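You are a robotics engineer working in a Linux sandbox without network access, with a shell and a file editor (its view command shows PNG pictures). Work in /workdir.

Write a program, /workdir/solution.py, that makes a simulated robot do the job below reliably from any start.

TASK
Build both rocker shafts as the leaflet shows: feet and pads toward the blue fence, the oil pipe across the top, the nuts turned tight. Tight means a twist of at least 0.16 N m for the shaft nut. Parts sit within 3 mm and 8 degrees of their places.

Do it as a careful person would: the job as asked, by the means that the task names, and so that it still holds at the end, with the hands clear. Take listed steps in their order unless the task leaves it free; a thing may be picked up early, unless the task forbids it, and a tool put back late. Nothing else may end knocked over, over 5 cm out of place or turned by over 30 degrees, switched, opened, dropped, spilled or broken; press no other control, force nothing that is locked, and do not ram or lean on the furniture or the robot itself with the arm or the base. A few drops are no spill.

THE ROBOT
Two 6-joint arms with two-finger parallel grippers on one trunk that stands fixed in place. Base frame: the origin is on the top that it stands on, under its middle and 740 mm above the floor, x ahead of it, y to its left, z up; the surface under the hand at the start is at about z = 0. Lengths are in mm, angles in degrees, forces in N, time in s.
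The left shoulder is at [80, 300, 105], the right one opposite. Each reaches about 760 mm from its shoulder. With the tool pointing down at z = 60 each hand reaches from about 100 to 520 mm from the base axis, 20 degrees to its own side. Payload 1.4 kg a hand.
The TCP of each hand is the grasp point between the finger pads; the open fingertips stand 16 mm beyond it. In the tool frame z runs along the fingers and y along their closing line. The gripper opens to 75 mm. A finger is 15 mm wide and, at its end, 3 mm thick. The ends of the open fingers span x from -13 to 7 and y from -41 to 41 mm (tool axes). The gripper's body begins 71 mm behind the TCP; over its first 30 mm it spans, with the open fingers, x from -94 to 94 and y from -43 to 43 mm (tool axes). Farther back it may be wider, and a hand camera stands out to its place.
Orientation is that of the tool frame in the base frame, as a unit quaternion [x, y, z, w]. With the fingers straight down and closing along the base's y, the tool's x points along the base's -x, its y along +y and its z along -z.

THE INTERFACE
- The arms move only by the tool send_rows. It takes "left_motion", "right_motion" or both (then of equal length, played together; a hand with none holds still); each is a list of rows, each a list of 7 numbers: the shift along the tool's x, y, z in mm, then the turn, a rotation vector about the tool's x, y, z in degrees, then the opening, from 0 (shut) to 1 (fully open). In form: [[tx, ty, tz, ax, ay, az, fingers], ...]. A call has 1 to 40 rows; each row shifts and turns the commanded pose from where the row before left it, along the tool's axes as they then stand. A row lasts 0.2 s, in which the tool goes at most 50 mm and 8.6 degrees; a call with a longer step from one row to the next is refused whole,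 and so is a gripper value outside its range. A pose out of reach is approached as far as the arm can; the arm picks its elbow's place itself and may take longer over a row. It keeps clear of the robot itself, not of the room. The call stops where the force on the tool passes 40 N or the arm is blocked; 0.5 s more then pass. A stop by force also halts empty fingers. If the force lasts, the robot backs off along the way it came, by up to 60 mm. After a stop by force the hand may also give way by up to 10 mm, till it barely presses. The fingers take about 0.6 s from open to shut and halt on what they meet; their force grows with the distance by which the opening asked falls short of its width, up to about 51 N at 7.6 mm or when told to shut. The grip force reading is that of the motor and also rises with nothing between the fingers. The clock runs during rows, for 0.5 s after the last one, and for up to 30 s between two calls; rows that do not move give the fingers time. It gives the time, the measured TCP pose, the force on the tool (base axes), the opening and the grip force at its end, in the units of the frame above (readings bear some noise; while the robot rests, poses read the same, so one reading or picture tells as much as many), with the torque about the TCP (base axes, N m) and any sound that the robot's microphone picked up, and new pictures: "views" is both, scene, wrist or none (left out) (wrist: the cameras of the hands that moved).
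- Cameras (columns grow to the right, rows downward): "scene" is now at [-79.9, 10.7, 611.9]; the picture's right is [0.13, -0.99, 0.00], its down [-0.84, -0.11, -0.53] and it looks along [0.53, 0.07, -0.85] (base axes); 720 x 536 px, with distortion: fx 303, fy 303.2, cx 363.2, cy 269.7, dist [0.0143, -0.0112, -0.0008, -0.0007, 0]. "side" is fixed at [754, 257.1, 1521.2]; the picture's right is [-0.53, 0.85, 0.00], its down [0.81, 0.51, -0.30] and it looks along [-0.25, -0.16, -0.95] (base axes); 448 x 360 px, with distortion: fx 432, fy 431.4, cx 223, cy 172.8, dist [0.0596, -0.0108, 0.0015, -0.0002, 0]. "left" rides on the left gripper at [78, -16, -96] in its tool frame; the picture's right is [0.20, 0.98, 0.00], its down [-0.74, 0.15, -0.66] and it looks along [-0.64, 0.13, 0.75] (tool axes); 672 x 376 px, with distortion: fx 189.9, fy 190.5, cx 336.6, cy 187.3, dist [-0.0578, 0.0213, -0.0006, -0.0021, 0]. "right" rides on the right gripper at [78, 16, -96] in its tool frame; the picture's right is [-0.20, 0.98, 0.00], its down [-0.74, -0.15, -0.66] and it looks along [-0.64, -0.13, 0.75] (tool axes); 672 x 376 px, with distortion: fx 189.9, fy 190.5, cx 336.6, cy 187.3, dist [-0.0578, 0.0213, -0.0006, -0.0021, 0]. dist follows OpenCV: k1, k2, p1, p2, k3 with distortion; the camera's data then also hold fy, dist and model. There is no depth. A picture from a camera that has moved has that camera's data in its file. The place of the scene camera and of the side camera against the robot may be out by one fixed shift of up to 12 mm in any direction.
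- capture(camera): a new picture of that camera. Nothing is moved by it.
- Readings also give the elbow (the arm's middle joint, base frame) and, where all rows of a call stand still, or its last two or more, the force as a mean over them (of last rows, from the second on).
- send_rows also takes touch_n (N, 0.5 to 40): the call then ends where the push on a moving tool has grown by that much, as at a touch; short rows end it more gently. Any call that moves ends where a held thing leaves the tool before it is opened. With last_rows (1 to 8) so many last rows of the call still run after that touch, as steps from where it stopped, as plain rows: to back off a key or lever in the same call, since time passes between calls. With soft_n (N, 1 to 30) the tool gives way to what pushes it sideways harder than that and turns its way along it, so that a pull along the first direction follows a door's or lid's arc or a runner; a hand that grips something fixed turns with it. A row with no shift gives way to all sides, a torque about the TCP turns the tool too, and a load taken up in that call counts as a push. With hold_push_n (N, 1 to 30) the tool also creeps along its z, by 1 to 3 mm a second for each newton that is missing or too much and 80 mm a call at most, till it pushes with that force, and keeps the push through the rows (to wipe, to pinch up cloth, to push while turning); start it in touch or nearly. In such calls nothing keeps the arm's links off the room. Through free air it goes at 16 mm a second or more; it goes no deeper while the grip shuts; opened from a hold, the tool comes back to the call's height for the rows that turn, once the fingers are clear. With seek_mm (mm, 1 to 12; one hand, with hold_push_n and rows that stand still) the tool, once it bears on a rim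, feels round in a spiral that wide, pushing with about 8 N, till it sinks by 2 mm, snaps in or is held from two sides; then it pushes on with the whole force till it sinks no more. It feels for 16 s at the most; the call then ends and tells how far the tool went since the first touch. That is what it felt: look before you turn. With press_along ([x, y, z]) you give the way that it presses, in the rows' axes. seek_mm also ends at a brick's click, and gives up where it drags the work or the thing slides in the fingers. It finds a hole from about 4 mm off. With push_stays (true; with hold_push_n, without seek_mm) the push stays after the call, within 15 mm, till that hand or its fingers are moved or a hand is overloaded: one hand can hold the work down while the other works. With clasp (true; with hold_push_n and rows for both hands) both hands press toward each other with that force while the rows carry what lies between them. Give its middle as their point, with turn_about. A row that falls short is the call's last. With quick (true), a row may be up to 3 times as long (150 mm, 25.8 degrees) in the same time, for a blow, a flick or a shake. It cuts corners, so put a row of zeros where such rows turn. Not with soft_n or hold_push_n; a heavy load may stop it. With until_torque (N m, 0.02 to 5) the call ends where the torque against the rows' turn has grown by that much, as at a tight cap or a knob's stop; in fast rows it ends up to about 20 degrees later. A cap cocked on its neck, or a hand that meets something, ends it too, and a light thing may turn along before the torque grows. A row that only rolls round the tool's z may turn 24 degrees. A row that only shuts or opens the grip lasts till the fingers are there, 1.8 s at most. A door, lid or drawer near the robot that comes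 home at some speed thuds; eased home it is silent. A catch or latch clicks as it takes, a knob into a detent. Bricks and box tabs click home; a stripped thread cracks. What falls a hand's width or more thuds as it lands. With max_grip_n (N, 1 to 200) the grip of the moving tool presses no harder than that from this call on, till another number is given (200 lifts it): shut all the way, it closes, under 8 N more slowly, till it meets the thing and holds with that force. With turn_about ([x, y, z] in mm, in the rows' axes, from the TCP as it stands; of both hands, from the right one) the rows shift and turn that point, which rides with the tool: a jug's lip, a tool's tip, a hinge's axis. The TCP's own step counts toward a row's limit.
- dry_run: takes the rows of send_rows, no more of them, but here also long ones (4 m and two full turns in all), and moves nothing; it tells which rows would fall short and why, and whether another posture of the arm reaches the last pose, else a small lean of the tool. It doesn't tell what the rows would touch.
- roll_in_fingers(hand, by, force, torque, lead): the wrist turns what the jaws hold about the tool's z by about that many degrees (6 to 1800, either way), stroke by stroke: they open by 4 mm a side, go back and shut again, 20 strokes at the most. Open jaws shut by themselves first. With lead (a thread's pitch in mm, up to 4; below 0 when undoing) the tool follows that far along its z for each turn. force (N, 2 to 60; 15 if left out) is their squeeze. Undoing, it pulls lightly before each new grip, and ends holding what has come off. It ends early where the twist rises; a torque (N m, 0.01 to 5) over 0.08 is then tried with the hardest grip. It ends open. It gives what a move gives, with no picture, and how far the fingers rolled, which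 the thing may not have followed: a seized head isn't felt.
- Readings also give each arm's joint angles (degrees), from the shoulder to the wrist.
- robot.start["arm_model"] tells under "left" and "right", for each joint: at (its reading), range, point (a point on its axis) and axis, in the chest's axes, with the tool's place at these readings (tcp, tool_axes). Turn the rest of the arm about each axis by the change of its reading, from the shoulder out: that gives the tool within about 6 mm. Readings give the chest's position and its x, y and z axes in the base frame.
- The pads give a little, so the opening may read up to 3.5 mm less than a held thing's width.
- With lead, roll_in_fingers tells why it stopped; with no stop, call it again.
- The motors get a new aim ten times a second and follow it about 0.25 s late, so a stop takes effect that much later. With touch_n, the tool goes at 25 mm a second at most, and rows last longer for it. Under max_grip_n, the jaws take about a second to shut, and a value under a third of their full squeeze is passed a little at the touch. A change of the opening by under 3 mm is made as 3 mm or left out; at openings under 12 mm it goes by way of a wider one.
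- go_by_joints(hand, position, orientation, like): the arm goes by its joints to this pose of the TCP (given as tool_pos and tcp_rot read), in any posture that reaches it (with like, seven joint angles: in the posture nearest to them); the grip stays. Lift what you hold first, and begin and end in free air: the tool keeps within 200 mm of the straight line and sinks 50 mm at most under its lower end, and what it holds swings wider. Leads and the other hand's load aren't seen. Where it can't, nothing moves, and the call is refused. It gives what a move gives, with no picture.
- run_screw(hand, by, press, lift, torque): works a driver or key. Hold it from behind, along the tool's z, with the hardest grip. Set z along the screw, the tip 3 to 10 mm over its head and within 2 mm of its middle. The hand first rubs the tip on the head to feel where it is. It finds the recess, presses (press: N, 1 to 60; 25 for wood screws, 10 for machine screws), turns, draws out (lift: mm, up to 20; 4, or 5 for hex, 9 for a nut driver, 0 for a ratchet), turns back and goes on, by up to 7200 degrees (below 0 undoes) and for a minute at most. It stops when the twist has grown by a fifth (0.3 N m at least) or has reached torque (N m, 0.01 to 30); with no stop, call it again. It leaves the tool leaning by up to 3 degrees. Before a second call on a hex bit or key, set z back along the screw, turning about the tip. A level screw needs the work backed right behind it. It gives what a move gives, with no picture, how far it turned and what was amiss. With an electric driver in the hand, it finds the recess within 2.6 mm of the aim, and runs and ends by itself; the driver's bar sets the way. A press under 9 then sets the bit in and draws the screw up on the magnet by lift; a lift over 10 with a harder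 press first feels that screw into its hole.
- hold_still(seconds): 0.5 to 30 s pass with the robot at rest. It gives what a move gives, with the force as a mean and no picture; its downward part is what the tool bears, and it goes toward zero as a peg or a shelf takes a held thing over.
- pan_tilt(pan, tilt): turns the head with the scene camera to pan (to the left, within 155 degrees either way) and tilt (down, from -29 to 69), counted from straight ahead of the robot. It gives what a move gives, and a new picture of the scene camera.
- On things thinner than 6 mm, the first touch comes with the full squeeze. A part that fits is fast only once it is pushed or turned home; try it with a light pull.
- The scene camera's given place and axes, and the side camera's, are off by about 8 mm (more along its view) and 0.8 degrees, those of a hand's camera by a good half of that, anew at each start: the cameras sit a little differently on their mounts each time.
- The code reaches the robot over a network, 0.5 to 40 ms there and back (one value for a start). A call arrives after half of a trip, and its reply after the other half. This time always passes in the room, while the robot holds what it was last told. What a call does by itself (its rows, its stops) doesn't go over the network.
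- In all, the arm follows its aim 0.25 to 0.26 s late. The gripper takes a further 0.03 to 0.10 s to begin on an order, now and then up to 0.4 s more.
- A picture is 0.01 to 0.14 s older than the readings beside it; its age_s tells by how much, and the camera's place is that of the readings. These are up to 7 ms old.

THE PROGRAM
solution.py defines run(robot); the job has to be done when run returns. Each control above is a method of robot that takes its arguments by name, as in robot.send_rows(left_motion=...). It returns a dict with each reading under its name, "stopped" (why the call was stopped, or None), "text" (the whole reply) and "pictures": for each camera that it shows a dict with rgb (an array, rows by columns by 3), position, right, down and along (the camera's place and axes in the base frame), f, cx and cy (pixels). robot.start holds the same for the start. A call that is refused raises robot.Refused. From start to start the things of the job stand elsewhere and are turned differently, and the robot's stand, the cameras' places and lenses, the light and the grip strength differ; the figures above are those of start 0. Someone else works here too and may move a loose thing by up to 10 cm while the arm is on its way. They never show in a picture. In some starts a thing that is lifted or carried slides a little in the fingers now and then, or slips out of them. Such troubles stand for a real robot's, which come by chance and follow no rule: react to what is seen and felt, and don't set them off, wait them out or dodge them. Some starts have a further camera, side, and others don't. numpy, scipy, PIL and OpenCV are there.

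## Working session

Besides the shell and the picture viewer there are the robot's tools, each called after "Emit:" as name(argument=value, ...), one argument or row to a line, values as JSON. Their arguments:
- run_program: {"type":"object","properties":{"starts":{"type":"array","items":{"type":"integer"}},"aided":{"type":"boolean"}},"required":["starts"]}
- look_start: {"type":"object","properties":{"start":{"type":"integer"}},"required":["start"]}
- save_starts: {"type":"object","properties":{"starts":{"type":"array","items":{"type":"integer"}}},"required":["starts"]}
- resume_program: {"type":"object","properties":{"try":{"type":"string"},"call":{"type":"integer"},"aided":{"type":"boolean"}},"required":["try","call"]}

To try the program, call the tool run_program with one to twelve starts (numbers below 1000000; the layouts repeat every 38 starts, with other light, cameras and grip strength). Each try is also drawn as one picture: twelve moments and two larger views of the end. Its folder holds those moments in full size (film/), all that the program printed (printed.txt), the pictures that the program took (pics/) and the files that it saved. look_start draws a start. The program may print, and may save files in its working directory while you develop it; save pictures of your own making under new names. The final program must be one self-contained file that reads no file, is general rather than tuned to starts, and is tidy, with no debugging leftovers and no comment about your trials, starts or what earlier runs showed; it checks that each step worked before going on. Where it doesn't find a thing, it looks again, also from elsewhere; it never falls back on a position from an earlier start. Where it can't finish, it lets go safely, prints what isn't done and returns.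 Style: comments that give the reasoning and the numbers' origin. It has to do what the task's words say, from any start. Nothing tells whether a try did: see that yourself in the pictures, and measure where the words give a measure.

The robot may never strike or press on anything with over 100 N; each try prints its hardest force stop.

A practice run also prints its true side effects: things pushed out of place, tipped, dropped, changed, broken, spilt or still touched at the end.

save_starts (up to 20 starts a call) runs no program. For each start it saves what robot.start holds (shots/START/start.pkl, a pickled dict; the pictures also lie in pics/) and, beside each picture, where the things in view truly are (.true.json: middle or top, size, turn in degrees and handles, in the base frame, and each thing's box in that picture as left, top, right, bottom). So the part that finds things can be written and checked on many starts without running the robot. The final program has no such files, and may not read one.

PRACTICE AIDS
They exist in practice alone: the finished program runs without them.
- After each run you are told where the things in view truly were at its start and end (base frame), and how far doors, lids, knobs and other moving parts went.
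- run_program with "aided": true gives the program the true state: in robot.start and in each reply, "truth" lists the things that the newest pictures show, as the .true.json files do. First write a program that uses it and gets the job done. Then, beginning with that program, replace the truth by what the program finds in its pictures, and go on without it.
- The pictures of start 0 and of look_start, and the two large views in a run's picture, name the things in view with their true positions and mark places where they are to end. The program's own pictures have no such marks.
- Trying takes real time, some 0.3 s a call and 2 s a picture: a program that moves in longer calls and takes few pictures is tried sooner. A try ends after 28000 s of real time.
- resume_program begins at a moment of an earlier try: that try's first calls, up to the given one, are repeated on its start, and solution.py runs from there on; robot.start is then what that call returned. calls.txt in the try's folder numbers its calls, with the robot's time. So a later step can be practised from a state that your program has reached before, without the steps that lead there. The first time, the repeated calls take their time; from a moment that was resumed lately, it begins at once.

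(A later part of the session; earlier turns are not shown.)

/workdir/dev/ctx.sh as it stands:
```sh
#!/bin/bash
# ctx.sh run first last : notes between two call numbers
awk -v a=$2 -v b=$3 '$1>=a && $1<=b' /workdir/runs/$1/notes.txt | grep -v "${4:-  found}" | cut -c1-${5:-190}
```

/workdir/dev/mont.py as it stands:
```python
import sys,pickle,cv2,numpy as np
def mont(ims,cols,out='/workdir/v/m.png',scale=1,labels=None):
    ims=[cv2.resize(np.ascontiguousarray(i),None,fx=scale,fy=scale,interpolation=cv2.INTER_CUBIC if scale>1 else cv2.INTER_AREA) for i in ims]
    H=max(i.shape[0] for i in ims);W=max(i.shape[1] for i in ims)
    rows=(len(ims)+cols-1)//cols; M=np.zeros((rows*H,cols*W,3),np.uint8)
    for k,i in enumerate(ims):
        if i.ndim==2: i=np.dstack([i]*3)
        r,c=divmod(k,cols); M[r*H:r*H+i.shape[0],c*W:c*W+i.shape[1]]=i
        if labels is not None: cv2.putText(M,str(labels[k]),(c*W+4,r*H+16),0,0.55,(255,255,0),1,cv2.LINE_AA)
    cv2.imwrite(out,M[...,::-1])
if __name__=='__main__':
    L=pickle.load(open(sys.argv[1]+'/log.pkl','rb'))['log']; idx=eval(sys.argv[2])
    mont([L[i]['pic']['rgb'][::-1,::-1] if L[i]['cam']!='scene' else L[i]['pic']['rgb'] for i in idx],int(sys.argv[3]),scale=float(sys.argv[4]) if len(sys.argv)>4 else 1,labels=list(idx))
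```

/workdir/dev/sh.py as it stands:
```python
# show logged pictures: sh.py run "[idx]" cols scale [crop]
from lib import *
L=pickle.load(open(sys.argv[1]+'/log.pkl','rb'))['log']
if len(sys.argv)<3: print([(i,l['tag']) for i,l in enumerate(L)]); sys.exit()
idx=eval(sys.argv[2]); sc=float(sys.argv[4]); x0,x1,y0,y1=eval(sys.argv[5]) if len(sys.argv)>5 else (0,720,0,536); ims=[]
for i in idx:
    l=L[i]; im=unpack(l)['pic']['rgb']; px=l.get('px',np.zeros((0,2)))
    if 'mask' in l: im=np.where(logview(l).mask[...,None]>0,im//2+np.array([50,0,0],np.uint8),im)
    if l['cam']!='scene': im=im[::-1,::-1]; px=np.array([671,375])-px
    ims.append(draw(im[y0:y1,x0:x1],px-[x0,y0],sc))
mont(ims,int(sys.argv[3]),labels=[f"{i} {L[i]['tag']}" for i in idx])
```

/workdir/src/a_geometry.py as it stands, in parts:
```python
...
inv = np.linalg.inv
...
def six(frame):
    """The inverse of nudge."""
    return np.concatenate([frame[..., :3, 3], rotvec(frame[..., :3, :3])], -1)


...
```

View /workdir/runs/035_start186/film.png

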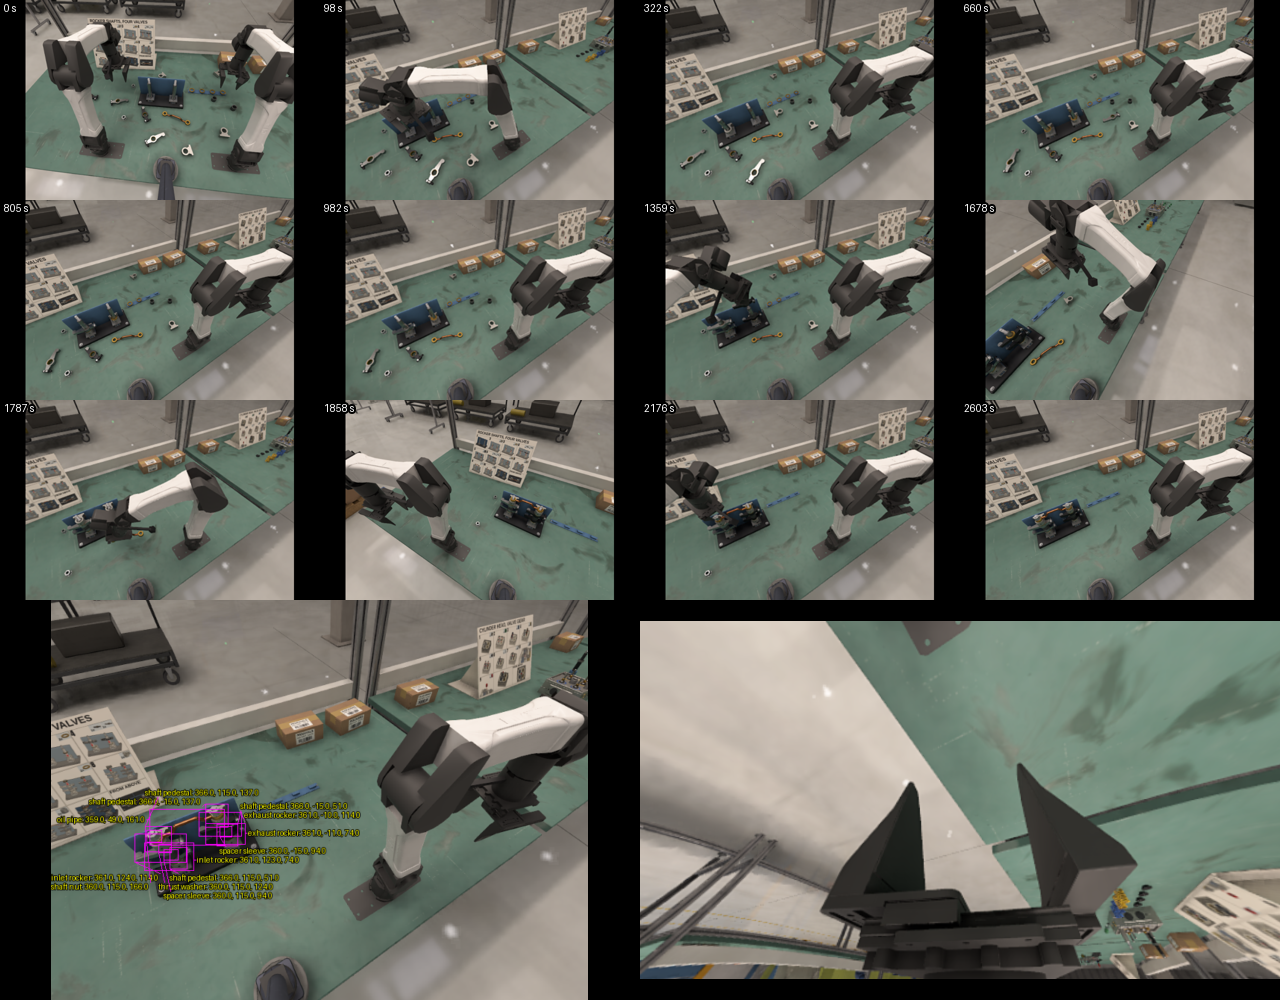

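```bash
cd /workdir/dev; ./ctx.sh 035_start177 235 300 "  found|lookout" 200; echo ======; ./ctx.sh 035_start186 205 400 "  found|lookout|fixture" 220
```

```text
 236 p65    fixture [0. 0. 0. 0. 0. 0.] 0.00 0
 236 p65  examine exhaust rocker [ 328.9 -251.4    0. ] 50.43 at [ 327.1 -247.3   -0. ] lean 0.00 yaw 124.81 [7. 0. 0.]
 236 p65    found sle(387,-175)1.20 exh(327,-247)1.19 was(488,-271)0.67
 236 p65    found exh(325,-248)1.14 was(461,-260)1.07 sle(385,-175)0.79
 236 p65  plan exhaust rocker [24, None]
 236 p65    chosen 23.75 right [ 327.1 -247.3] pitch 25 heading 167.50 to [372.1 -24.3] -90.00 drop 48.10
 242 p66    see exhaust rocker [ 0.   0.  -0.  -0.   0.   0.  -0.7 -1.5  0.3] 0.69 colour 0.00
 248 p67    see exhaust rocker [-0.   0.   0.2 -0.   0.   0.  -0.2  0.4  0.1] 0.69 colour False
 251 p67    grasp off [-0.9  0.1 -0.5  0.1 -0.1 -0. ]
 252 p67    gap 32.50
 254 p68    load [ 0.8  0.3 -0.1 -0.  -0.7 -0.1] 0.76 21.19 slid [ 0.  0.  0.  0.  0. -0.] 0.75 20.87
 256 p69    load [ 0.1 -0.2 -0.3 -0.  -0.2  0.4] 0.73 19.02 slid [ 0.3 -0.2 -0.2 -0.1 -0.2  0.3] 0.73 19.35
 256 p69    fixture [-0.1 -0.2  0.9  0.  -0.1 -0. ] 0.69 166
 261 p69  TROUBLE the exhaust rocker didn't go over the stud
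 267 p69    set down [ 0.   1.5 -0.5  0.6 -0.1 -0.2]
 284 p74    found pip(192,-70)1.48 inl(132,114)1.20 exh(207,277)1.10 exh(325,-247)1.06 was(462,-261)1.01 was(462,-323)0.99 nut(269,93)0.96 sle(385,-176)0.88 ped(552,-395)0.79 nut(423,390)0.75 sle(616,
 284 p74    found pip(195,-65)1.47 inl(135,119)1.21 exh(209,282)1.09 exh(327,-242)1.04 was(464,-256)1.04 was(464,-318)1.01 nut(271,98)0.94 sle(388,-171)0.90 nut(425,395)0.70 sle(618,-61)0.69
 284 p74    found pip(189,-73)1.47 inl(128,110)1.24 exh(203,273)1.06 exh(322,-250)1.04 nut(265,90)1.00 was(459,-264)0.99 was(459,-327)0.95 sle(382,-179)0.86 ped(549,-398)0.80 sle(612,-68)0.68
 284 p74    found inl(133,123)1.22 exh(208,287)1.08 pip(189,-55)1.01 nut(270,102)0.94 nut(425,400)0.66
 284 p74    found pip(184,-74)1.49 exh(316,-250)1.04 was(452,-264)1.03 nut(259,89)1.03 was(453,-326)1.01 sle(376,-180)0.89 ped(543,-398)0.82 sle(605,-69)0.73
 284 p74  plan exhaust rocker [None, 17]
 284 p74  lookout right 0.70 696.60
 288 p75    fixture [0. 0. 0. 0. 0. 0.] 0.00 0
 288 p75  lookout right 1.16 285.70
 290 p76    fixture [-0.  -0.3 -0.4 -0.  -0.2  0.1] 0.64 132
 290 p76  examine exhaust rocker [ 325.8 -247.4    0. ] 65.88 at [ 324.2 -246.7    0. ] lean 0.00 yaw 124.64 [7.6 0.  0. ]
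 290 p76    found was(461,-261)1.44 was(461,-323)1.40 exh(324,-246)1.23 ped(551,-396)1.01
 290 p76    found exh(324,-246)1.25 was(460,-261)1.25 was(460,-323)1.23 pip(188,-65)1.09 sle(385,-176)1.05
 290 p76  plan exhaust rocker [18, None]
 290 p76    chosen 18.27 right [ 324.2 -246.7] pitch 25 heading 167.50 to [372.1 -24.3] -90.00 drop 48.10
 293 p77    see exhaust rocker [ 0.1 -0.   0.2 -0.   0.   0.   0.5 -1.   0.2] 0.70 colour 0.00
 295 p78    see exhaust rocker [ 0.1  0.1  0.1 -0.   0.   0.  -0.4 -0.3 -0.1] 0.68 colour False
 295 p78    grasp off [-0.6  1.1 -1.   0.2 -0.1 -0.2]
 296 p78    gap 32.70
 298 p79    load [ 0.8  0.3  0.  -0.  -0.7  0. ] 0.76 21.61 slid [ 0.2  0.  -0.1 -0.   0.  -0.1] 0.76 21.67
 300 p80    load [ 0.2 -0.2 -0.3 -0.  -0.   0.3] 0.72 18.40 slid [ 0.4 -0.1 -0.3 -0.  -0.2  0.2] 0.72 18.56
 300 p80    fixture [-0.2 -0.2  0.8 -0.  -0.1 -0. ] 0.70 165
======
 206 p58    fixture [ 0.4  0.5 -0.1  0.2 -0.3 -0.1] 0.65 224
 206 p58    seated washer 62.00 [ 0.3 -0.5 -0.1 -0. ] 0.78 19 colour 0.00
 206 p58  SNAP 206 4 clock [473.8]
 206 p58  plan inlet rocker [None, None]
 206 p58    shift 19.12 left [313.2 303.4] lean 0.00 tool [-0.4  0.  -0.9] at [ 3.9 -0.  18.3] skew [-0.   0.  -0.1] gap 54.00 to [402.2 361.1   0. ] lean 0.00
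 211 p59    see inlet rocker [-0.   0.  -0.1 -0.   0.   0.   0.2 -0.7 -0.8] 0.68 colour 0.06
 214 p60    see inlet rocker [ 0.  -0.  -0.2 -0.  -0.   0.   0.1 -0.3 -0.1] 0.64 colour False
 214 p60    grasp off [-0.7  0.  -0.5 -0.  -0.2  0.1]
 215 p60    gap 33.20
 216 p60  STOP stopped in row 9 (left hand): the held thing left the tool; the commanded pose is now the measured one
 217 p60  TROUBLE the left arm was stopped: stopped in row 9 (left hand): the held thing left the tool; the commanded pose is now the measured one
 234 p65    found pip(243,-36)1.47 ped(190,-273)1.11 inl(115,67)1.10 exh(242,131)1.07 inl(300,303)1.03 was(439,-126)1.00 was(439,-188)0.98 exh(329,476)0.94 nut(215,241)0.89 sle(385,-253)0.80 sle(334,-353)0.78 nut(441,242
 234 p65    found pip(243,-40)1.47 inl(115,63)1.15 ped(190,-277)1.10 exh(242,127)1.08 inl(300,299)1.03 was(439,-130)1.03 was(440,-192)1.02 exh(329,472)0.88 nut(215,237)0.88 sle(385,-256)0.85 sle(335,-357)0.83 nut(441,238
 234 p65    found pip(244,-34)1.47 ped(191,-271)1.12 exh(243,134)1.10 inl(116,70)1.07 inl(302,306)1.04 was(440,-185)0.98 was(440,-123)0.98 nut(216,243)0.90 sle(386,-250)0.79 nut(442,244)0.78 sle(335,-350)0.75 ped(680,-25
 234 p65    found pip(245,-43)1.45 inl(117,60)1.17 exh(244,125)1.04 inl(303,297)1.00 nut(217,234)0.90 nut(443,236)0.76
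 234 p65    found pip(247,-31)1.45 ped(194,-268)1.11 exh(246,136)1.07 was(443,-121)1.00 was(444,-183)0.99 sle(389,-247)0.81 sle(338,-348)0.79 nut(147,29)0.61 ped(683,-250)0.59
 234 p65  plan inlet rocker [None, None]
 234 p65  lookout left 0.64 1153.71
 238 p66    fixture [-0.  -0.  -0.5 -0.  -0.1  0. ] 0.74 87
 238 p66  lookout left 1.08 271.87
 240 p67    fixture [0. 0. 0. 0. 0. 0.] 0.00 0
 240 p67  examine inlet rocker [117.5  60.8   0. ] 65.88 at [116.2  67.4   0. ] lean 0.00 yaw 126.24 [7.5 0.  0. ]
 240 p67    found inl(116,67)1.24 pip(244,-37)0.96 exh(243,131)0.91 nut(215,241)0.90
 240 p67    found inl(115,67)1.26
 240 p67  plan inlet rocker [None, None]
 240 p67    shift 19.12 right [116.2  67.4] lean 0.00 tool [ 0. -0. -1.] at [-0.  -0.  18.4] skew [0.1 0.  0.2] gap 70.00 to [ 287.9 -203.1    0. ] lean 0.00
 246 p68    see inlet rocker [-0.2 -0.   0.6 -0.   0.   0.  -1.   2.4 -0.6] 0.67 colour 0.00
 250 p69    see inlet rocker [-0.2  0.   0.5  0.   0.   0.  -0.1  0.  -0.1] 0.55 colour False
 250 p69    grasp off [ 0.   1.2 -0.2 -0.4 -0.   0. ]
 251 p69    gap 32.90
 255 p69    set down [ 1.3 -3.6  4.4 -0.7 -0.4 -0.6]
 258 p69  lookout right 1.22 81.16
 261 p70    fixture [-0.1  0.2  0.2  0.1 -0.3 -0.1] 0.56 243
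 261 p70  lookout right 1.11 205.56
 263 p71    fixture [-0.1 -0.8 -0.2 -0.  -0.1  0. ] 0.65 143
 263 p71  examine inlet rocker [ 285.  -195.6    0. ] 57.14 at [ 283.3 -205.1    0. ] lean 0.00 yaw -89.33 [7. 0. 0.]
 263 p71    found inl(284,-204)1.26 ped(188,-273)1.12 was(219,-95)1.02 was(440,-126)0.74
 263 p71    found pip(240,-34)1.41 inl(283,-204)1.24 sle(333,-355)1.08 was(438,-189)1.04 was(437,-127)0.99
 263 p71  plan inlet rocker [24, None]
 263 p71    chosen 23.75 left [ 283.3 -205.1] pitch 30 heading 12.50 to [349.2 115.2] -89.76 drop 48.10
 268 p72    see inlet rocker [ 0.2 -0.   0.3  0.   0.  -0.   2.2  0.6  0.4] 0.66 colour 0.00
 271 p73    see inlet rocker [ 0.1  0.5 -0.1  0.  -0.1 -0.  -1.7 -1.   0. ] 0.61 colour False
 272 p73    grasp off [-0.3  0.3 -0.4  0.  -0.1 -0.4]
 273 p73    gap 32.50
 275 p74    load [-0.4 -0.2  0.3  0.1  0.4  0.1] 0.62 16.31 slid [ 0. -0. -0.  0.  0. -0.] 0.61 15.70
 277 p75    load [-0.2 -0.1 -0.   0.   0.1 -0.1] 0.61 15.54 slid [-0.1 -0.   0.1  0.   0.   0. ] 0.61 15.83
 277 p75    fixture [-0.1 -0.1  0.8  0.1 -0.1 -0. ] 0.71 183
 281 p76    load [-0.9 -0.   0.6  0.1  0.  -0.1] 0.58 11.89 slid [-0.5 -0.   0.2  0.1  0.2  0.2] 0.59 12.24
 281 p76    fixture [-0.8 -1.5  1.2  0.2 -0.2  0.1] 0.70 196
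 284 p76    entry [ -2.    0.  123.8  -0.6   0.1   0.6] [ 5.6 -2.5  0. ]
 285 p76    down 114.10 [  0.1  -1.2 112.5  -0.1   0.3   0.3] [ 5.8 -1.4  1.2]
 288 p76  lookout left 0.92 205.01
 291 p77    fixture [ 0.1  0.2 -0.7  0.   0.   0. ] 0.62 256
 291 p77    seated inlet rocker 66.00 [-0.2 -0.3  0.1 -0.5] 0.60 68 colour 0.23
 291 p77  SNAP 291 5 clock [707.9]
 291 p77  plan exhaust rocker [24, 14]
 291 p77    chosen 23.75 right [242.7 132. ] pitch 25 heading 167.50 to [349.7 -14.8] -89.76 drop 48.10
 296 p78    see exhaust rocker [ 0.  -0.   0.  -0.   0.1  0.   0.4  1.   0.1] 0.73 colour 0.00
 299 p79    see exhaust rocker [ 0.1  0.1 -0.  -0.   0.   0.   0.3 -0.3  0.3] 0.68 colour False
 299 p79    grasp off [-0.2  0.6 -2.1 -0.   0.1  0.3]
 300 p79    gap 32.50
 302 p80    load [-0.5  0.1  1.  -0.2 -0.5 -0.3] 0.68 17.70 slid [-0.  0.  0. -0. -0.  0.] 0.68 17.68
 304 p81    load [ 0.3 -0.1 -0.9 -0.   0.8  0.2] 0.70 16.92 slid [ 0.3 -0.1 -0.2 -0.  -0.1  0. ] 0.70 16.95
 304 p81    fixture [-0.6 -0.5  0.7  0.1 -0.2  0. ] 0.61 188
 309 p81  TROUBLE the exhaust rocker didn't go over the stud
 316 p81    set down [ 0.6  0.1  0.2  0.1 -0.2  0.1]
 333 p86    found pip(243,-37)1.46 ped(190,-274)1.10 exh(241,131)1.08 inl(300,303)1.02 was(439,-126)0.99 was(439,-188)0.98 exh(329,476)0.94 nut(215,241)0.88 sle(385,-253)0.78 sle(334,-353)0.78 nut(441,242)0.77 ped(680,-2
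 333 p86    found pip(243,-40)1.47 ped(190,-277)1.10 exh(242,128)1.07 was(439,-130)1.03 inl(301,299)1.02 was(440,-192)1.01 nut(215,237)0.88 exh(329,471)0.86 sle(385,-256)0.84 sle(335,-357)0.84 nut(441,237)0.73 ped(681,-2
 333 p86    found pip(244,-34)1.47 ped(191,-271)1.12 exh(242,134)1.10 inl(302,306)1.05 was(440,-123)0.99 was(440,-185)0.97 nut(216,243)0.92 sle(386,-250)0.80 sle(335,-350)0.77 nut(441,244)0.77 ped(680,-252)0.60
 333 p86    found pip(245,-43)1.45 exh(244,125)1.05 inl(303,297)1.02 nut(217,234)0.90 nut(443,235)0.76
 333 p86    found pip(247,-31)1.45 ped(194,-268)1.11 exh(246,136)1.07 was(443,-121)1.01 was(444,-183)1.00 sle(389,-247)0.79 sle(338,-347)0.77 ped(683,-250)0.59
 333 p86  plan exhaust rocker [17, 14]
 333 p86  lookout left 0.67 1021.98
 336 p87    fixture [ 1.2  0.4 -0.4  0.2 -0.2 -0.1] 0.71 203
 336 p87  lookout left 1.14 143.56
 338 p88    fixture [-1.  -0.4 -0.2 -0.1 -0.   0.1] 0.72 274
 338 p88  examine exhaust rocker [243.  134.5   0. ] 60.97 at [241.3 131.9  -0. ] lean 0.00 yaw -148.59 [7.4 0.  0. ]
 338 p88    found exh(241,132)1.24 nut(440,243)0.97 was(263,20)0.72
 338 p88    found exh(241,132)1.19 nut(214,242)1.14 inl(300,305)0.91
 338 p88  plan exhaust rocker [17, 15]
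 338 p88    chosen 17.40 right [241.3 131.9] pitch 25 heading 167.50 to [349.7 -14.8] -89.76 drop 48.10
 343 p89    see exhaust rocker [ 0.1  0.   0.1 -0.   0.1  0.   2.   0.4 -0.4] 0.73 colour 0.00
 345 p90    see exhaust rocker [-0.1 -0.1  0.1  0.   0.  -0.  -0.7  0.5  0.3] 0.68 colour False
 346 p90    grasp off [-0.6 -0.8 -1.5 -0.2  0.  -0. ]
 347 p90    gap 32.50
 349 p91    load [ 0.2  0.2  0.1 -0.1 -0.7 -0.1] 0.71 18.65 slid [ 0. -0. -0.  0. -0.  0.] 0.71 18.79
 351 p92    load [ 0.4 -0.2 -0.8 -0.   0.8  0.3] 0.69 17.06 slid [-0.1 -0.1  0.  -0.1  0.1  0.1] 0.70 17.66
 351 p92    fixture [-0.5 -0.7  0.8  0.2 -0.2 -0. ] 0.65 171
 352 p92  TROUBLE the exhaust rocker didn't go over the stud
 360 p92    set down [ 3.8  2.8 -1.   0.8 -0.6 -0.1]
 377 p97    found pip(243,-36)1.46 ped(190,-274)1.10 exh(239,126)1.09 inl(300,303)1.02 was(439,-126)0.99 was(439,-188)0.97 exh(329,476)0.94 nut(215,241)0.91 sle(385,-253)0.78 sle(334,-353)0.78 nut(441,242)0.77 ped(680,-2
 377 p97    found pip(243,-40)1.46 ped(190,-277)1.11 exh(240,123)1.08 was(440,-130)1.03 inl(301,299)1.03 was(440,-192)1.02 nut(215,237)0.87 exh(329,473)0.87 sle(385,-256)0.85 sle(335,-357)0.84 nut(441,238)0.75 ped(681,-2
 377 p97    found pip(244,-34)1.47 ped(191,-271)1.11 exh(241,129)1.09 inl(302,306)1.04 was(440,-123)0.99 was(440,-185)0.96 nut(216,243)0.90 sle(385,-249)0.80 nut(441,244)0.79 sle(335,-350)0.77 ped(679,-252)0.62
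 377 p97    found pip(245,-43)1.44 exh(242,120)1.07 inl(303,297)1.01 nut(217,234)0.90 nut(443,235)0.77
 377 p97    found pip(247,-31)1.45 ped(194,-268)1.12 exh(244,132)1.08 was(443,-121)1.00 was(444,-183)1.00 sle(389,-248)0.81 sle(338,-348)0.79 ped(683,-250)0.59
 377 p97  plan exhaust rocker [14, 12]
 377 p97  lookout left 0.75 618.25
 380 p98    fixture [-0.2  0.4  0.   0.  -0.1 -0. ] 0.75 112
 380 p98  lookout left 1.19 263.15
 382 p99    fixture [0. 0. 0. 0. 0. 0.] 0.00 0
 382 p99  examine exhaust rocker [328.1 476.3   0. ] 63.63 at [329.4 476.6  -0. ] lean 0.00 yaw -95.74 [7.4 0.  0. ]
 382 p99    found exh(329,476)1.25 nut(214,238)0.99 inl(300,303)0.97
 382 p99    found exh(329,475)1.26
 382 p99  plan exhaust rocker [14, 12]
 382 p99    chosen 14.12 left [329.4 476.6] pitch 30 heading 25.00 to [349.7 -14.8] -89.76 drop 40.10
 385 p100   see exhaust rocker [-0.2  0.1 -0.5 -0.   0.1  0.  -1.1 -1.4  0.1] 0.73 colour 0.00
 388 p101   see exhaust rocker [ 0.2 -0.2 -0.2 -0.   0.  -0.   0.9 -0.5  0.1] 0.66 colour False
 389 p101   grasp off [ 0.7  0.4 -0.6 -0.3  0.  -0.1]
 390 p101   gap 33.20
 392 p102   load [ 0.3  0.1 -0.1  0.1 -0.6 -0.4] 0.68 19.44 slid [ 0.1  0.1 -0.2 -0.  -0.  -0.3] 0.67 18.60
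 394 p103   load [-0.  -0.  -0.1 -0.   0.2 -0.1] 0.58 12.24 slid [ 0.   0.  -0.2 -0.1 -0.1 -0.4] 0.58 12.27
 394 p103   fixture [-0.  -0.2  0.8 -0.1 -0.2 -0.1] 0.62 125
 400 p104   load [-0.1 -0.1  0.3  0.  -0.4  0.2] 0.60 11.38 slid [-0.  -0.   0.   0.  -0.1 -0. ] 0.61 11.65
 400 p104   fixture [ 0.2 -0.2 -1.2  0.1  0.1  0. ] 0.70 119
```

```bash
cd /workdir/dev; ./ctx.sh 035_start186 700 860 "  found|lookout" 220; echo =====;  ./ctx.sh 035_start187 135 200 "  found|lookout" 220
```

```text
 700 p166   grasp off [-2.6  1.5 -1.4  0.1 -0.  -0.3]
 701 p166   gap 45.80
 705 p166   set down [ 3.9  1.   3.6  0.1 -0.7 -0.3]
 708 p166 lookout right 1.27 0.00
 710 p167   fixture [0. 0. 0. 0. 0. 0.] 0.00 0
 710 p167 lookout right 1.16 372.68
 712 p168   fixture [0. 0. 0. 0. 0. 0.] 0.00 0
 712 p168 examine pedestal [ 354.4 -295.1    0. ] 25.70 at [ 351.9 -300.3    0. ] lean 0.00 yaw -29.79 [5.3 0.  0. ]
 712 p168   found ped(353,-301)0.98
 712 p168   found ped(351,-300)1.03
 712 p168 plan pedestal [25]
 712 p168   chosen 25.16 right [ 351.9 -300.3] pitch 30 heading 90.00 to [349.7 -14.8] -89.76 drop 0.00
 715 p169   see pedestal [ 0.3  0.   0.5 -0.   0.1  0.  -0.   0.4  0.2] 0.60 colour 0.00
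 718 p170   see pedestal [ 0.  -0.   0.  -0.  -0.   0.  -0.1  0.2 -0.4] 0.56 colour False
 718 p170   grasp off [-1.3  0.1 -1.5 -0.3 -0.2 -0.3]
 719 p170   gap 32.90
 720 p170 STOP stopped in row 7 (right hand): the held thing left the tool; the commanded pose is now the measured one
 721 p170 TROUBLE the right arm was stopped: stopped in row 7 (right hand): the held thing left the tool; the commanded pose is now the measured one
 738 p175   found pip(243,-36)1.46 nut(215,241)0.92 ped(355,-307)0.89 nut(441,242)0.77
 738 p175   found pip(243,-40)1.46 nut(215,237)0.89 ped(355,-311)0.87 nut(441,238)0.72
 738 p175   found pip(244,-34)1.46 nut(216,243)0.92 ped(355,-304)0.87 nut(441,244)0.77
 738 p175   found pip(245,-43)1.45 nut(217,234)0.90 nut(443,235)0.79
 738 p175   found pip(247,-31)1.45 ped(359,-301)0.89
 738 p175 survey [('ped', 1, 0, 1)]
 738 p175 lookout right 0.20 638.61
 742 p176   fixture [0. 0. 0. 0. 0. 0.] 0.00 0
 742 p176   found ped(353,-307)1.04
 742 p176 survey []
 742 p176 plan pedestal [22]
 742 p176 lookout right 1.46 0.00
 743 p177   fixture [0. 0. 0. 0. 0. 0.] 0.00 0
 743 p177 lookout right 1.24 87.34
 745 p178   fixture [0. 0. 0. 0. 0. 0.] 0.00 0
 745 p178 examine pedestal [ 353.6 -307.8    0. ] 44.07 at [ 353.9 -308.2    0. ] lean 0.00 yaw -21.61 [6.6 0.  0. ]
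 745 p178   found ped(353,-308)1.03
 745 p178   found ped(352,-308)1.17
 745 p178 plan pedestal [22]
 745 p178   chosen 22.03 right [ 353.9 -308.2] pitch 25 heading 100.00 to [349.7 -14.8] -89.76 drop 0.00
 748 p179   see pedestal [ 0.2 -0.   0.4 -0.   0.1  0.  -0.5  0.7  0.2] 0.63 colour 0.00
 752 p180   see pedestal [-0.  -0.  -0.1  0.   0.  -0.  -0.  -0.   0.5] 0.60 colour False
 752 p180   grasp off [-1.5  0.4 -1.4  0.1  0.1  0.1]
 753 p180   gap 32.50
 755 p181   load [ 0.8  0.1 -0.1 -0.1 -0.6  1. ] 0.59 8.72 slid [ 0.  0. -0.  0.  0. -0.] 0.60 8.79
 757 p182   load [-0.1  0.   0.1  0.   0.8  0.2] 0.60 8.79 slid [-0.1  0.   0.1  0.   0.2  0.1] 0.60 8.82
 757 p182   fixture [-0.1  0.2 -0.8  0.  -0.  -0.1] 0.62 141
 761 p183   load [-0.6  0.   0.2  0.   1.  -0.4] 0.62 9.97 slid [-0.4  0.   0.1  0.   0.5 -0.2] 0.62 9.83
 761 p183   fixture [-0.5 -1.2  0.7  0.2  0.   0.1] 0.60 130
 763 p183   entry [ -1.3  -0.8 127.4   0.1   0.1   0.4] [5.2 3.7 2.9]
 764 p183   down 126.00 [  0.5   0.7 126.   -0.    0.1  -0.1] [0.7 1.7 5.8]
 767 p183 lookout right 1.22 0.00
 769 p184   fixture [-0.8 -0.7 -0.5  0.1 -0.2  0.2] 0.57 151
 769 p184   seated pedestal 126.00 [ 0.2 -0.8  1.7 -0.9] 0.77 77 colour 0.00
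 769 p184 SNAP 769 14 clock [1772.3]
 769 p184 plan pipe [23]
 769 p184   chosen 23.33 right [242.2 -36.4] pitch 24.81 heading -0.00 to [349.4  50.2] 90.24 drop 0.00
 772 p185   see pipe [ 0.3  0.2  0.7 -0.   0.1 -0.   0.9  0.7  0.2] 0.80 colour 0.00
 775 p186   see pipe [ 0.1 -0.   1.   0.  -0.   0.  -1.8 -0.5  0.1] 0.72 colour False
 776 p186   grasp off [ 0.2 -0.8  0.8  0.  -0.   0. ]
 777 p186   gap 8.00
 779 p187   load [-0.3  0.1  0.9 -0.1 -0.2 -0.4] 0.74 27.86 slid [ 0.  -0.  -0.  -0.   0.1 -0. ] 0.74 27.99
 781 p188   load [-0.1  0.2 -0.1  0.   0.7 -0. ] 0.74 28.09 slid [-0.   0.1 -0.  -0.   0.   0.1] 0.74 27.79
 781 p188   fixture [-0.8 -0.2 -0.4 -0.  -0.1  0. ] 0.64 98
 784 p189   load [-0.   0.1  0.1  0.   0.7  0.1] 0.72 25.75 slid [-0.   0.   0.1 -0.   0.  -0. ] 0.72 26.06
 784 p189   fixture [-0.1 -0.  -0.2 -0.   0.1  0. ] 0.61 91
 786 p189   entry [ -3.3  -1.8 154.8   0.3   0.3  -0.5] [4.7 7.7 2.4]
 787 p189   down 148.00 [ -1.3   0.3 152.3  -0.1  -0.1   0. ] [4.6 5.2 4.1]
 790 p189 lookout right 0.87 159.92
 793 p190   fixture [-0.8  0.6  0.1 -0.1 -0.1 -0.1] 0.56 99
 793 p190   seated pipe 148.00 [ 0.2  0.6  3.2 -0.2] 0.76 110 colour 0.00
 793 p190 lookout right 0.71 248.00
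 795 p191   fixture [-0.   0.1  0.   0.1  0.  -0.1] 0.67 110
 795 p191   seated pipe 148.00 [0.5 0.3 2.6 0.1] 0.80 113 colour 0.00
 795 p191 TROUBLE the pipe isn't on its seat
 812 p196   found nut(215,241)0.89 nut(441,242)0.80
 812 p196   found nut(215,237)0.87 nut(440,238)0.71
 812 p196   found nut(216,243)0.91 nut(441,244)0.77
 812 p196   found nut(217,234)0.89 nut(443,236)0.78
 812 p196   found
 812 p196 lookout left 0.51 1033.56
 815 p197   fixture [-1.2  0.1  0.5  0.1 -0.2  0.2] 0.59 98
 815 p197   seated pipe 148.00 [0.7 0.8 2.3 0.1] 0.80 111 colour 0.00
 815 p197 lookout left 1.06 0.00
 816 p198   fixture [ 0.   0.  -0.1  0.  -0.1  0. ] 0.59 98
 816 p198   seated pipe 148.00 [ 0.6  0.8  2.1 -0. ] 0.78 111 colour 0.00
 816 p198 SNAP 816 15 clock [1879.8]
 816 p198 lookout left 0.84 294.94
 818 p199   fixture [ 1.4  0.1 -1.4 -0.2  0.  -0.2] 0.67 201
 818 p199   seated inlet rocker 66.00 [ 0.2 -0.7  0.2 -1.7] 0.63 66 colour 0.54
 818 p199 lookout left 0.84 272.73
 820 p200   fixture [-0.8 -0.4 -0.   0.  -0.1  0.1] 0.71 78
 820 p200   seated exhaust rocker 66.00 [ 0.2  0.  -0.3  0.3] 0.55 67 colour 0.00
 820 p200 lookout left 0.89 294.61
 822 p201   fixture [ 0.5  0.2 -0.1  0.1  0.   0. ] 0.64 90
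 822 p201   seated inlet rocker 106.00 [ 0.  -0.5 -0.2  0.8] 0.65 55 colour 0.00
 822 p201 lookout left 0.87 362.10
 824 p202   fixture [-1.   0.4 -0.3  0.1 -0.2  0.2] 0.58 123
 824 p202   seated exhaust rocker 106.00 [-0.8  0.5  1.5  0. ] 0.62 49 colour 0.00
 824 p202 SNAP 824 15 clock [1897.8]
 824 p202 plan nut [26, 20]
 824 p202   chosen 26.00 left [440.3 242.1] pitch 25 heading -0.00 to [349.2 115.2] -29.76 drop 0.00
 827 p203   see nut [ 0.  -0.   0.1 -0.   0.   0.   0.3  0.1 -2.1] 0.62 colour 0.00
 830 p204   see nut [-0.   0.   0.  -0.  -0.  -0.  -0.2 -0.2 -0.2] 0.53 colour False
 830 p204   grasp off [ 0.7  0.1  0.7  0.3  0.1 -0. ]
 831 p204   gap 18.20
 833 p205   load [ 0.3 -0.  -0.7 -0.   0.1  0.1] 0.62 5.95 slid [ 0.5  0.  -0.3 -0.   0.   0. ] 0.65 6.57
 835 p206   load [ 0.3 -0.   0.  -0.   0.   0.1] 0.64 6.34 slid [ 0.2  0.  -0.1 -0.   0.1  0.2] 0.64 6.43
 835 p206   fixture [-0.3  0.5 -1.6 -0.1 -0.   0. ] 0.70 199
 838 p207   load [ 0.1  0.   0.  -0.   0.   0. ] 0.60 5.38 slid [-0.5 -0.   0.3 -0.   0.  -0.2] 0.60 5.49
 838 p207   fixture [ 0.5 -0.4  0.1  0.1  0.   0. ] 0.71 202
 840 p207   entry [  0.1   0.3 170.6   0.1  -1.    0.2] [ 5.2 -1.8  6. ]
 843 p207 lookout left 1.39 0.00
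 845 p208   fixture [-0.2  0.5 -0.9 -0.   0.1 -0. ] 0.61 199
 845 p208   seated nut 164.00 [-0.  -0.1  6.4  1.3] 0.58 53 colour 0.00
 845 p208   swing left 28.90 30 [115.   5.]
 848 p209   fixture [-0.2 -0.4 -1.2  0.1 -0.   0.1] 0.64 117
 848 p209   seated nut 164.00 [ 0.5  0.2  6.9 -1.7] 0.69 52 colour 0.00
 853 p209   stroke 0 5.78 [0.1 0.2 0.1] False 17.80
 856 p210   fixture [-0.2 -0.1  0.7 -0.1 -0.1 -0.2] 0.53 168
 856 p210   seated nut 170.39 [-0.2 -0.1 -1.   5.8] 0.70 53 colour 0.00
 860 p210   stroke 1 5.74 [0.  0.1 0.1] False 17.80
=====
 137 p41  lookout right 0.87 158.02
 140 p42    fixture [-1.  -0.  -0.1  0.2 -0.1  0.1] 0.61 101
 140 p42    seated washer 62.00 [ 0.2 -0.2  0.7 -0. ] 0.77 20 colour 0.00
 140 p42  SNAP 140 3 clock [314.2]
 140 p42  plan washer [26, 26, 26]
 140 p42    chosen 26.00 right [ 461.  -309.3] pitch 25 heading -0.00 to [372.4 -71.3] 0.01 drop 40.10
 143 p43    see washer [-0.1 -0.  -0.3  0.  -0.  -0.   0.7  0.9  0. ] 0.85 colour 0.00
 146 p44    see washer [ 0.1 -0.  -0.5  0.  -0.  -0.   0.8 -0.1  0. ] 0.80 colour False
 150 p44    grasp off [-5.3 -0.5  0.7  0.4 -1.4 -0.1]
 151 p44    gap 26.50
 151 p44  TROUBLE the fingers missed the washer
 168 p49    found pip(231,-25)1.51 exh(330,238)1.08 exh(450,242)1.00 was(462,-182)0.99 was(462,-244)0.97 sle(284,-163)0.96 nut(204,161)0.95 was(463,-306)0.95 inl(388,447)0.93 sle(271,-259)0.92 ped(516,-439)0.75 nut(419,3
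 168 p49    found pip(233,-20)1.50 exh(331,243)1.08 was(464,-177)1.05 was(464,-239)1.03 was(465,-301)1.03 exh(452,247)1.01 sle(286,-158)0.99 sle(273,-254)0.96 nut(206,166)0.93 nut(421,358)0.75 inl(390,452)0.60 ped(553,-1
 168 p49    found pip(228,-29)1.51 exh(326,234)1.08 was(459,-186)1.00 exh(447,238)1.00 nut(201,157)0.97 was(459,-248)0.96 sle(281,-167)0.94 sle(267,-263)0.92 was(460,-311)0.91 ped(514,-443)0.74 nut(416,349)0.72 ped(548,-
 168 p49    found pip(231,-16)1.51 exh(329,247)1.06 sle(284,-153)1.03 exh(450,252)1.01 nut(204,170)0.95 nut(418,362)0.75
 168 p49    found pip(223,-30)1.52 was(454,-187)1.04 was(454,-249)1.02 was(455,-311)0.99 sle(275,-167)0.96 sle(262,-264)0.91
 168 p49  plan washer [25, 25, 25]
 168 p49  lookout right 0.73 862.71
 172 p50    fixture [0. 0. 0. 0. 0. 0.] 0.00 0
 172 p50  lookout right 1.21 195.95
 174 p51    fixture [-1.2 -1.   0.8  0.1  0.   0.2] 0.59 108
 174 p51  examine washer [ 461.2 -183.8   12. ] 42.30 at [ 462.9 -184.3   12.9] lean 0.00 yaw 59.99 [8.6 0.  0. ]
 174 p51    found was(461,-246)1.35 was(461,-183)1.31 was(462,-308)1.03 sle(271,-259)0.87 ped(513,-442)0.78
 174 p51    found was(463,-183)1.37 was(463,-246)1.17 ped(551,-123)0.85 inl(516,31)0.80
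 174 p51  plan washer [26, 26, 26]
 174 p51  lookout right 1.24 188.03
 176 p52    fixture [-0.6  0.1 -0.1  0.  -0.1  0. ] 0.66 72
 176 p52  lookout right 1.21 269.58
 178 p53    fixture [0. 0. 0. 0. 0. 0.] 0.00 0
 178 p53  examine washer [ 461.6 -246.2   12. ] 41.65 at [ 462.1 -246.4   13.6] lean 0.00 yaw 134.98 [8.1 0.  0. ]
 178 p53    found was(462,-246)1.43 was(463,-308)1.41 was(462,-183)1.38 ped(515,-442)1.02 inl(515,30)0.88
 178 p53    found was(462,-248)1.25 was(463,-310)1.22 ped(516,-444)0.65
 178 p53  plan washer [26, 26, 26]
 178 p53    chosen 26.00 right [ 462.1 -246.4] pitch 25 heading -0.00 to [372.4 -71.3] 0.01 drop 40.10
 181 p54    see washer [-0.1 -0.  -0.3  0.  -0.  -0.  -0.1 -0.2  0. ] 0.84 colour 0.00
 185 p55    see washer [-0.1  0.1 -0.7  0.  -0.  -0.   0.2  0.7  0. ] 0.77 colour False
 186 p55    grasp off [-0.5  0.3 -1.7  0.  -0.3  0.2]
 187 p55    gap 30.80
 189 p56    load [-0.4  0.1 -1.3 -0.  -1.4 -0. ] 0.70 10.58 slid [-0.  0.  0.  0. -0. -0.] 0.70 10.72
 191 p57    load [ 0.1  0.   0.1  0.  -0.1 -0. ] 0.76 12.59 slid [ 0. -0. -0.  0.  0. -0.] 0.76 12.58
 191 p57    fixture [0.1 0.8 1.  0.3 0.  0. ] 0.63 257
 197 p58    load [ 0.5  0.1  0.1  0.  -0.7  0. ] 0.73 9.43 slid [ 0.4  0.1 -0.3 -0.  -0.3 -0. ] 0.73 9.36
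 197 p58    fixture [-0.9 -1.1  0.8  0.2 -0.1  0.2] 0.61 261
```

```bash
cd /workdir/dev; cat calls.py; python calls.py ../runs/035_start186 303 311; python calls.py ../runs/035_start186 350 354; python calls.py ../runs/035_start177 255 262;  python calls.py ../runs/035_start177 299 308; python calls.py ../runs/035_start187 145 151
```

```text
from lib import *
C=pickle.load(open(sys.argv[1]+'/log.pkl','rb'))['calls']
a,b=(int(sys.argv[2]),int(sys.argv[3])) if len(sys.argv)>2 else (0,9999)
import re
for c in C:
    if not a<=c['n']<=b or c['name']=='capture': continue
    o=c['out']; extra=[l for l in o['text'].split('\n') if not re.match(r'(left_|right_|clock|chest|head)',l)]
    s=f"{c['n']} {c['name'][:4]} t={o['clock']}"
    if 'cmds' in c: s+=f" {c['h'][0]} n={len(c['cmds'])} lag {np.round(c['cmds'][-1]-c['motors'],1)} q {np.round(c['motors']).astype(int)} F {o[c['h']+'_wrist_force']}"
    print(s,' | '.join(extra)[:400])
303 send t=736.9 r n=17 lag [-0.1  0.4  0.  -0.2 -0.9 -0.5] q [ 40  20  63  73 -17 -38] F [-2.8, -1.3, -3.4] right joints allow a turn about the tool's z of: [160.0, -80.0]
305 send t=738.5 r n=3 lag [-0.1 -2.1  0.7 -1.7 -1.1 -0.2] q [ 40  19  65  71 -18 -39] F [4.2, 3.7, 2.8] right joints allow a turn about the tool's z of: [160.0, -80.0]
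306 send t=739.6 r n=3 lag [-0.  -2.   0.2 -2.  -0.7  1. ] q [ 40  18  65  70 -19 -39] F [2.5, 2.7, 0.4] right joints allow a turn about the tool's z of: [160.0, -80.0]
307 send t=740.8 r n=3 lag [-0.1 -1.5 -0.2 -1.2  0.6  0.6] q [ 40  18  66  69 -18 -38] F [5.3, 4.1, 1.8] right joints allow a turn about the tool's z of: [160.0, -80.0]
308 send t=742.0 r n=3 lag [-0.1 -1.4 -1.5 -0.   0.4 -0.4] q [ 40  18  65  70 -18 -38] F [-1.4, -0.3, -6.4] right joints allow a turn about the tool's z of: [160.0, -80.0]
309 send t=744.3 r n=9 lag [-0.1  0.7  1.6 -1.8  0.8 -0.3] q [ 40  15  72  65 -18 -38] F [1.9, 1.5, 8.0] right joints allow a turn about the tool's z of: [160.0, -80.0]
310 send t=746.3 r n=7 lag [ 0.4  0.5 -1.5  0.1  0.4 -0.3] q [ 41  20  62  73 -17 -38] F [-4.6, -4.5, -7.2] right joints allow a turn about the tool's z of: [160.0, -80.0]
311 send t=750.7 r n=18 lag [ 0.3  1.  -0.4 -0.1  1.3  0.5] q [71 35 72 55 18 46] F [0.0, -2.8, -1.7] right joints allow a turn about the tool's z of: [70.0, -170.0]
350 send t=867.9 r n=17 lag [-0.3  0.6  0.2  0.2 -0.7 -0.4] q [ 41  20  62  73 -17 -39] F [-0.9, 0.6, -0.6] right joints allow a turn about the tool's z of: [160.0, -80.0]
352 send t=870.6 r n=9 lag [-0.3  0.6  1.4 -1.3  0.5  0.5] q [ 41  15  72  65 -17 -38] F [1.8, 1.4, 8.0] right joints allow a turn about the tool's z of: [160.0, -80.0]
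353 send t=872.8 r n=8 lag [-0.3  0.5 -1.5  0.1 -0.9 -0.6] q [ 41  20  61  73 -17 -38] F [-5.7, -3.6, -7.1] right joints allow a turn about the tool's z of: [160.0, -80.0]
354 send t=877.1 r n=17 lag [ 0.3  0.8 -0.2 -1.   1.2  0.7] q [71 34 73 54 18 45] F [-0.1, -2.2, 0.0] right joints allow a turn about the tool's z of: [70.0, -170.0]
255 send t=562.0 r n=27 lag [ 0.3  0.3 -1.5  0.5 -1.  -0.6] q [ 41  20  63  71 -18 -34] F [-2.8, -1.4, -4.8] right joints allow a turn about the tool's z of: [160.0, -80.0]
257 send t=563.6 r n=3 lag [ 0.1 -2.1  0.3 -1.3 -1.   0.4] q [ 41  20  65  71 -18 -34] F [5.6, 4.1, 3.0] right joints allow a turn about the tool's z of: [160.0, -80.0]
258 send t=564.7 r n=3 lag [ 0.2 -2.2 -1.2 -1.8  0.1  0.4] q [ 41  19  64  71 -17 -34] F [0.8, -0.8, -4.4] right joints allow a turn about the tool's z of: [160.0, -80.0]
259 send t=565.8 r n=3 lag [ 0.2 -1.5 -1.  -1.2 -0.6  0.2] q [ 41  19  64  70 -17 -34] F [0.4, 0.6, -2.6] right joints allow a turn about the tool's z of: [160.0, -80.0]
260 send t=566.9 r n=3 lag [ 0.  -1.2 -0.8  0.2 -0.6  0.2] q [ 41  19  64  70 -17 -34] F [0.6, -0.4, -4.2] right joints allow a turn about the tool's z of: [160.0, -80.0]
261 send t=569.3 r n=9 lag [-0.3  0.7  1.7 -2.1  0.5  0.1] q [ 41  15  71  66 -17 -33] F [0.4, 1.5, 9.0] right joints allow a turn about the tool's z of: [160.0, -80.0]
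262 send t=571.2 r n=7 lag [-0.4  0.7 -2.   0.7 -1.2 -0.5] q [ 40  19  63  71 -17 -34] F [-5.9, -3.7, -7.6] right joints allow a turn about the tool's z of: [160.0, -80.0]
299 send t=682.5 r n=27 lag [ 0.3  0.8 -2.   0.8 -1.1 -0.6] q [ 41  19  63  71 -17 -34] F [-4.3, -4.2, -6.9] right joints allow a turn about the tool's z of: [160.0, -80.0]
301 send t=685.2 r n=9 lag [-0.4 -2.1  0.8 -1.2  0.4  0.6] q [ 41  18  73  65 -17 -34] F [3.7, 4.7, 0.3] right joints allow a turn about the tool's z of: [160.0, -80.0]
303 send t=686.7 r n=3 lag [ 0.2  0.3 -1.1  0.4  0.5  0.5] q [ 42  19  70  67 -15 -33] F [-4.5, -4.2, -6.1] right joints allow a turn about the tool's z of: [160.0, -80.0]
304 send t=687.9 r n=3 lag [ 0.2 -1.7 -0.6  0.1  0.7  0.5] q [ 41  19  70  67 -15 -33] F [2.0, -0.2, -2.8] right joints allow a turn about the tool's z of: [160.0, -80.0]
305 send t=689.0 r n=3 lag [ 0.1 -2.2  1.1 -1.   0.8  0.4] q [ 42  19  70  67 -15 -33] F [4.5, 2.3, 0.4] right joints allow a turn about the tool's z of: [160.0, -80.0]
306 send t=695.1 r n=28 lag [-0.5 -2.1  0.9 -0.3  0.8  0.3] q [ 42  19  76  61 -14 -32] F [4.8, 5.5, 1.4] right joints allow a turn about the tool's z of: [150.0, -80.0]
307 send t=696.8 r n=6 lag [ 0.1 -2.4  1.  -0.4  0.5 -0.5] q [ 43  19  79  58 -14 -33] F [5.3, 5.2, 1.1] right joints allow a turn about the tool's z of: [160.0, -80.0]
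308 go_b t=697.5 
145 send t=325.7 r n=3 lag [ 0.3  1.1  0.4 -0.9  0.7  0.4] q [ -1  17 111  28  -1   0] F [-2.2, -0.6, 4.3] right joints allow a turn about the tool's z of: [120.0, -120.0]
147 send t=327.0 r n=3 lag [ 0.2  0.9  0.4 -1.3  0.9  0.2] q [  0  17 111  28  -1   0] F [-0.7, -0.7, 3.9] right joints allow a turn about the tool's z of: [120.0, -120.0]
148 send t=328.1 r n=3 lag [ 0.1  0.7  0.3 -1.9  0.9  0.1] q [  0  17 110  28  -1   0] F [-1.6, 0.0, 1.7] right joints allow a turn about the tool's z of: [120.0, -120.0]
149 send t=329.2 r n=3 lag [ 0.1  0.6  0.2 -2.2  0.7  0.1] q [  0  17 111  28  -1   0] F [-1.6, 0.4, 2.5] right joints allow a turn about the tool's z of: [120.0, -120.0]
150 send t=330.4 r n=3 lag [ 0.1  0.4  0.2 -1.   0.3  0.1] q [  0  17 110  26  -1   0] F [-0.6, 0.4, 1.9] right joints allow a turn about the tool's z of: [120.0, -120.0]
151 send t=331.5 r n=2 lag [0.  0.5 0.2 0.6 0.3 0.1] q [  0  17 110  25  -1   0] F [-1.2, -1.1, 0.5] right joints allow a turn about the tool's z of: [120.0, -120.0]
```

```bash
cd /workdir/dev; cat > t39.py <<'EOF'
from lib import *
run,a,b=sys.argv[1],int(sys.argv[2]),int(sys.argv[3])
D=pickle.load(open('../runs/%s/log.pkl'%run,'rb')); F=D['fixture']
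L=[l for l in D['log'] if l.get('hold') is not None and l['n']<=b][-1]; hold=L['hold']
for c in D['calls']:
    if a<=c['n']<=b and 'tool' in c:
        P=inv(F)@c['tool']@inv(hold); print(c['n'],len(c['cmds']),six(P),'F',c['out'][c['h']+'_wrist_force'])
EOF
python t39.py 035_start186 303 309; python t39.py 035_start186 350 352; python t39.py 035_start177 255 261; python t39.py 035_start177 299 307; python sh.py ../runs/035_start186 "[81,92]" 1 1.8
```

```text
303 17 [ 69.96  -1.59 180.65  -0.78   1.34  -0.27] F [-2.8, -1.3, -3.4]
305 3 [ 68.39  -2.38 178.11  -0.49   2.25   0.04] F [4.2, 3.7, 2.8]
306 3 [ 66.19  -2.51 183.64   0.21   3.61   0.27] F [2.5, 2.7, 0.4]
307 3 [ 63.15   0.66 183.95   0.75   4.31  -0.37] F [5.3, 4.1, 1.8]
308 3 [ 67.76  -1.78 182.94   0.35   3.16  -0.17] F [-1.4, -0.3, -6.4]
309 9 [ 70.27  -3.47 175.83   1.74   4.06  -0.15] F [1.9, 1.5, 8.0]
350 17 [ 67.26  -1.65 183.61  -0.33   2.02   0.1 ] F [-0.9, 0.6, -0.6]
352 9 [ 68.91  -3.32 175.24   1.93   4.08  -0.44] F [1.8, 1.4, 8.0]
255 27 [ 65.2    1.02 185.38   0.32   2.27  -0.06] F [-2.8, -1.4, -4.8]
257 3 [ 66.75  -3.11 175.75  -1.07   1.49  -0.46] F [5.6, 4.1, 3.0]
258 3 [ 67.26  -1.75 182.68   0.16   2.07  -0.58] F [0.8, -0.8, -4.4]
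259 3 [ 63.88   1.5  185.61   1.1    3.06  -0.59] F [0.4, 0.6, -2.6]
260 3 [ 65.98  -0.97 184.74   0.57   2.56  -0.6 ] F [0.6, -0.4, -4.2]
261 9 [ 70.55  -4.38 174.25   1.24   2.74  -0.73] F [0.4, 1.5, 9.0]
299 27 [ 66.25   0.52 185.39   0.49   2.23   0.19] F [-4.3, -4.2, -6.9]
301 9 [ 68.7   -0.52 153.15  -0.46   1.16  -0.4 ] F [3.7, 4.7, 0.3]
303 3 [ 66.33  -0.91 155.66  -0.29   0.08  -0.57] F [-4.5, -4.2, -6.1]
304 3 [ 66.27  -0.82 157.15  -0.21   0.15  -0.57] F [2.0, -0.2, -2.8]
305 3 [ 66.58  -0.58 157.1   -0.14   0.06  -0.61] F [4.5, 2.3, 0.4]
306 28 [ 64.79   1.65 124.    -0.7   -1.45  -1.26] F [4.8, 5.5, 1.4]
307 6 [ 63.21   0.08 112.98  -0.19  -1.71  -0.43] F [5.3, 5.2, 1.1]
```

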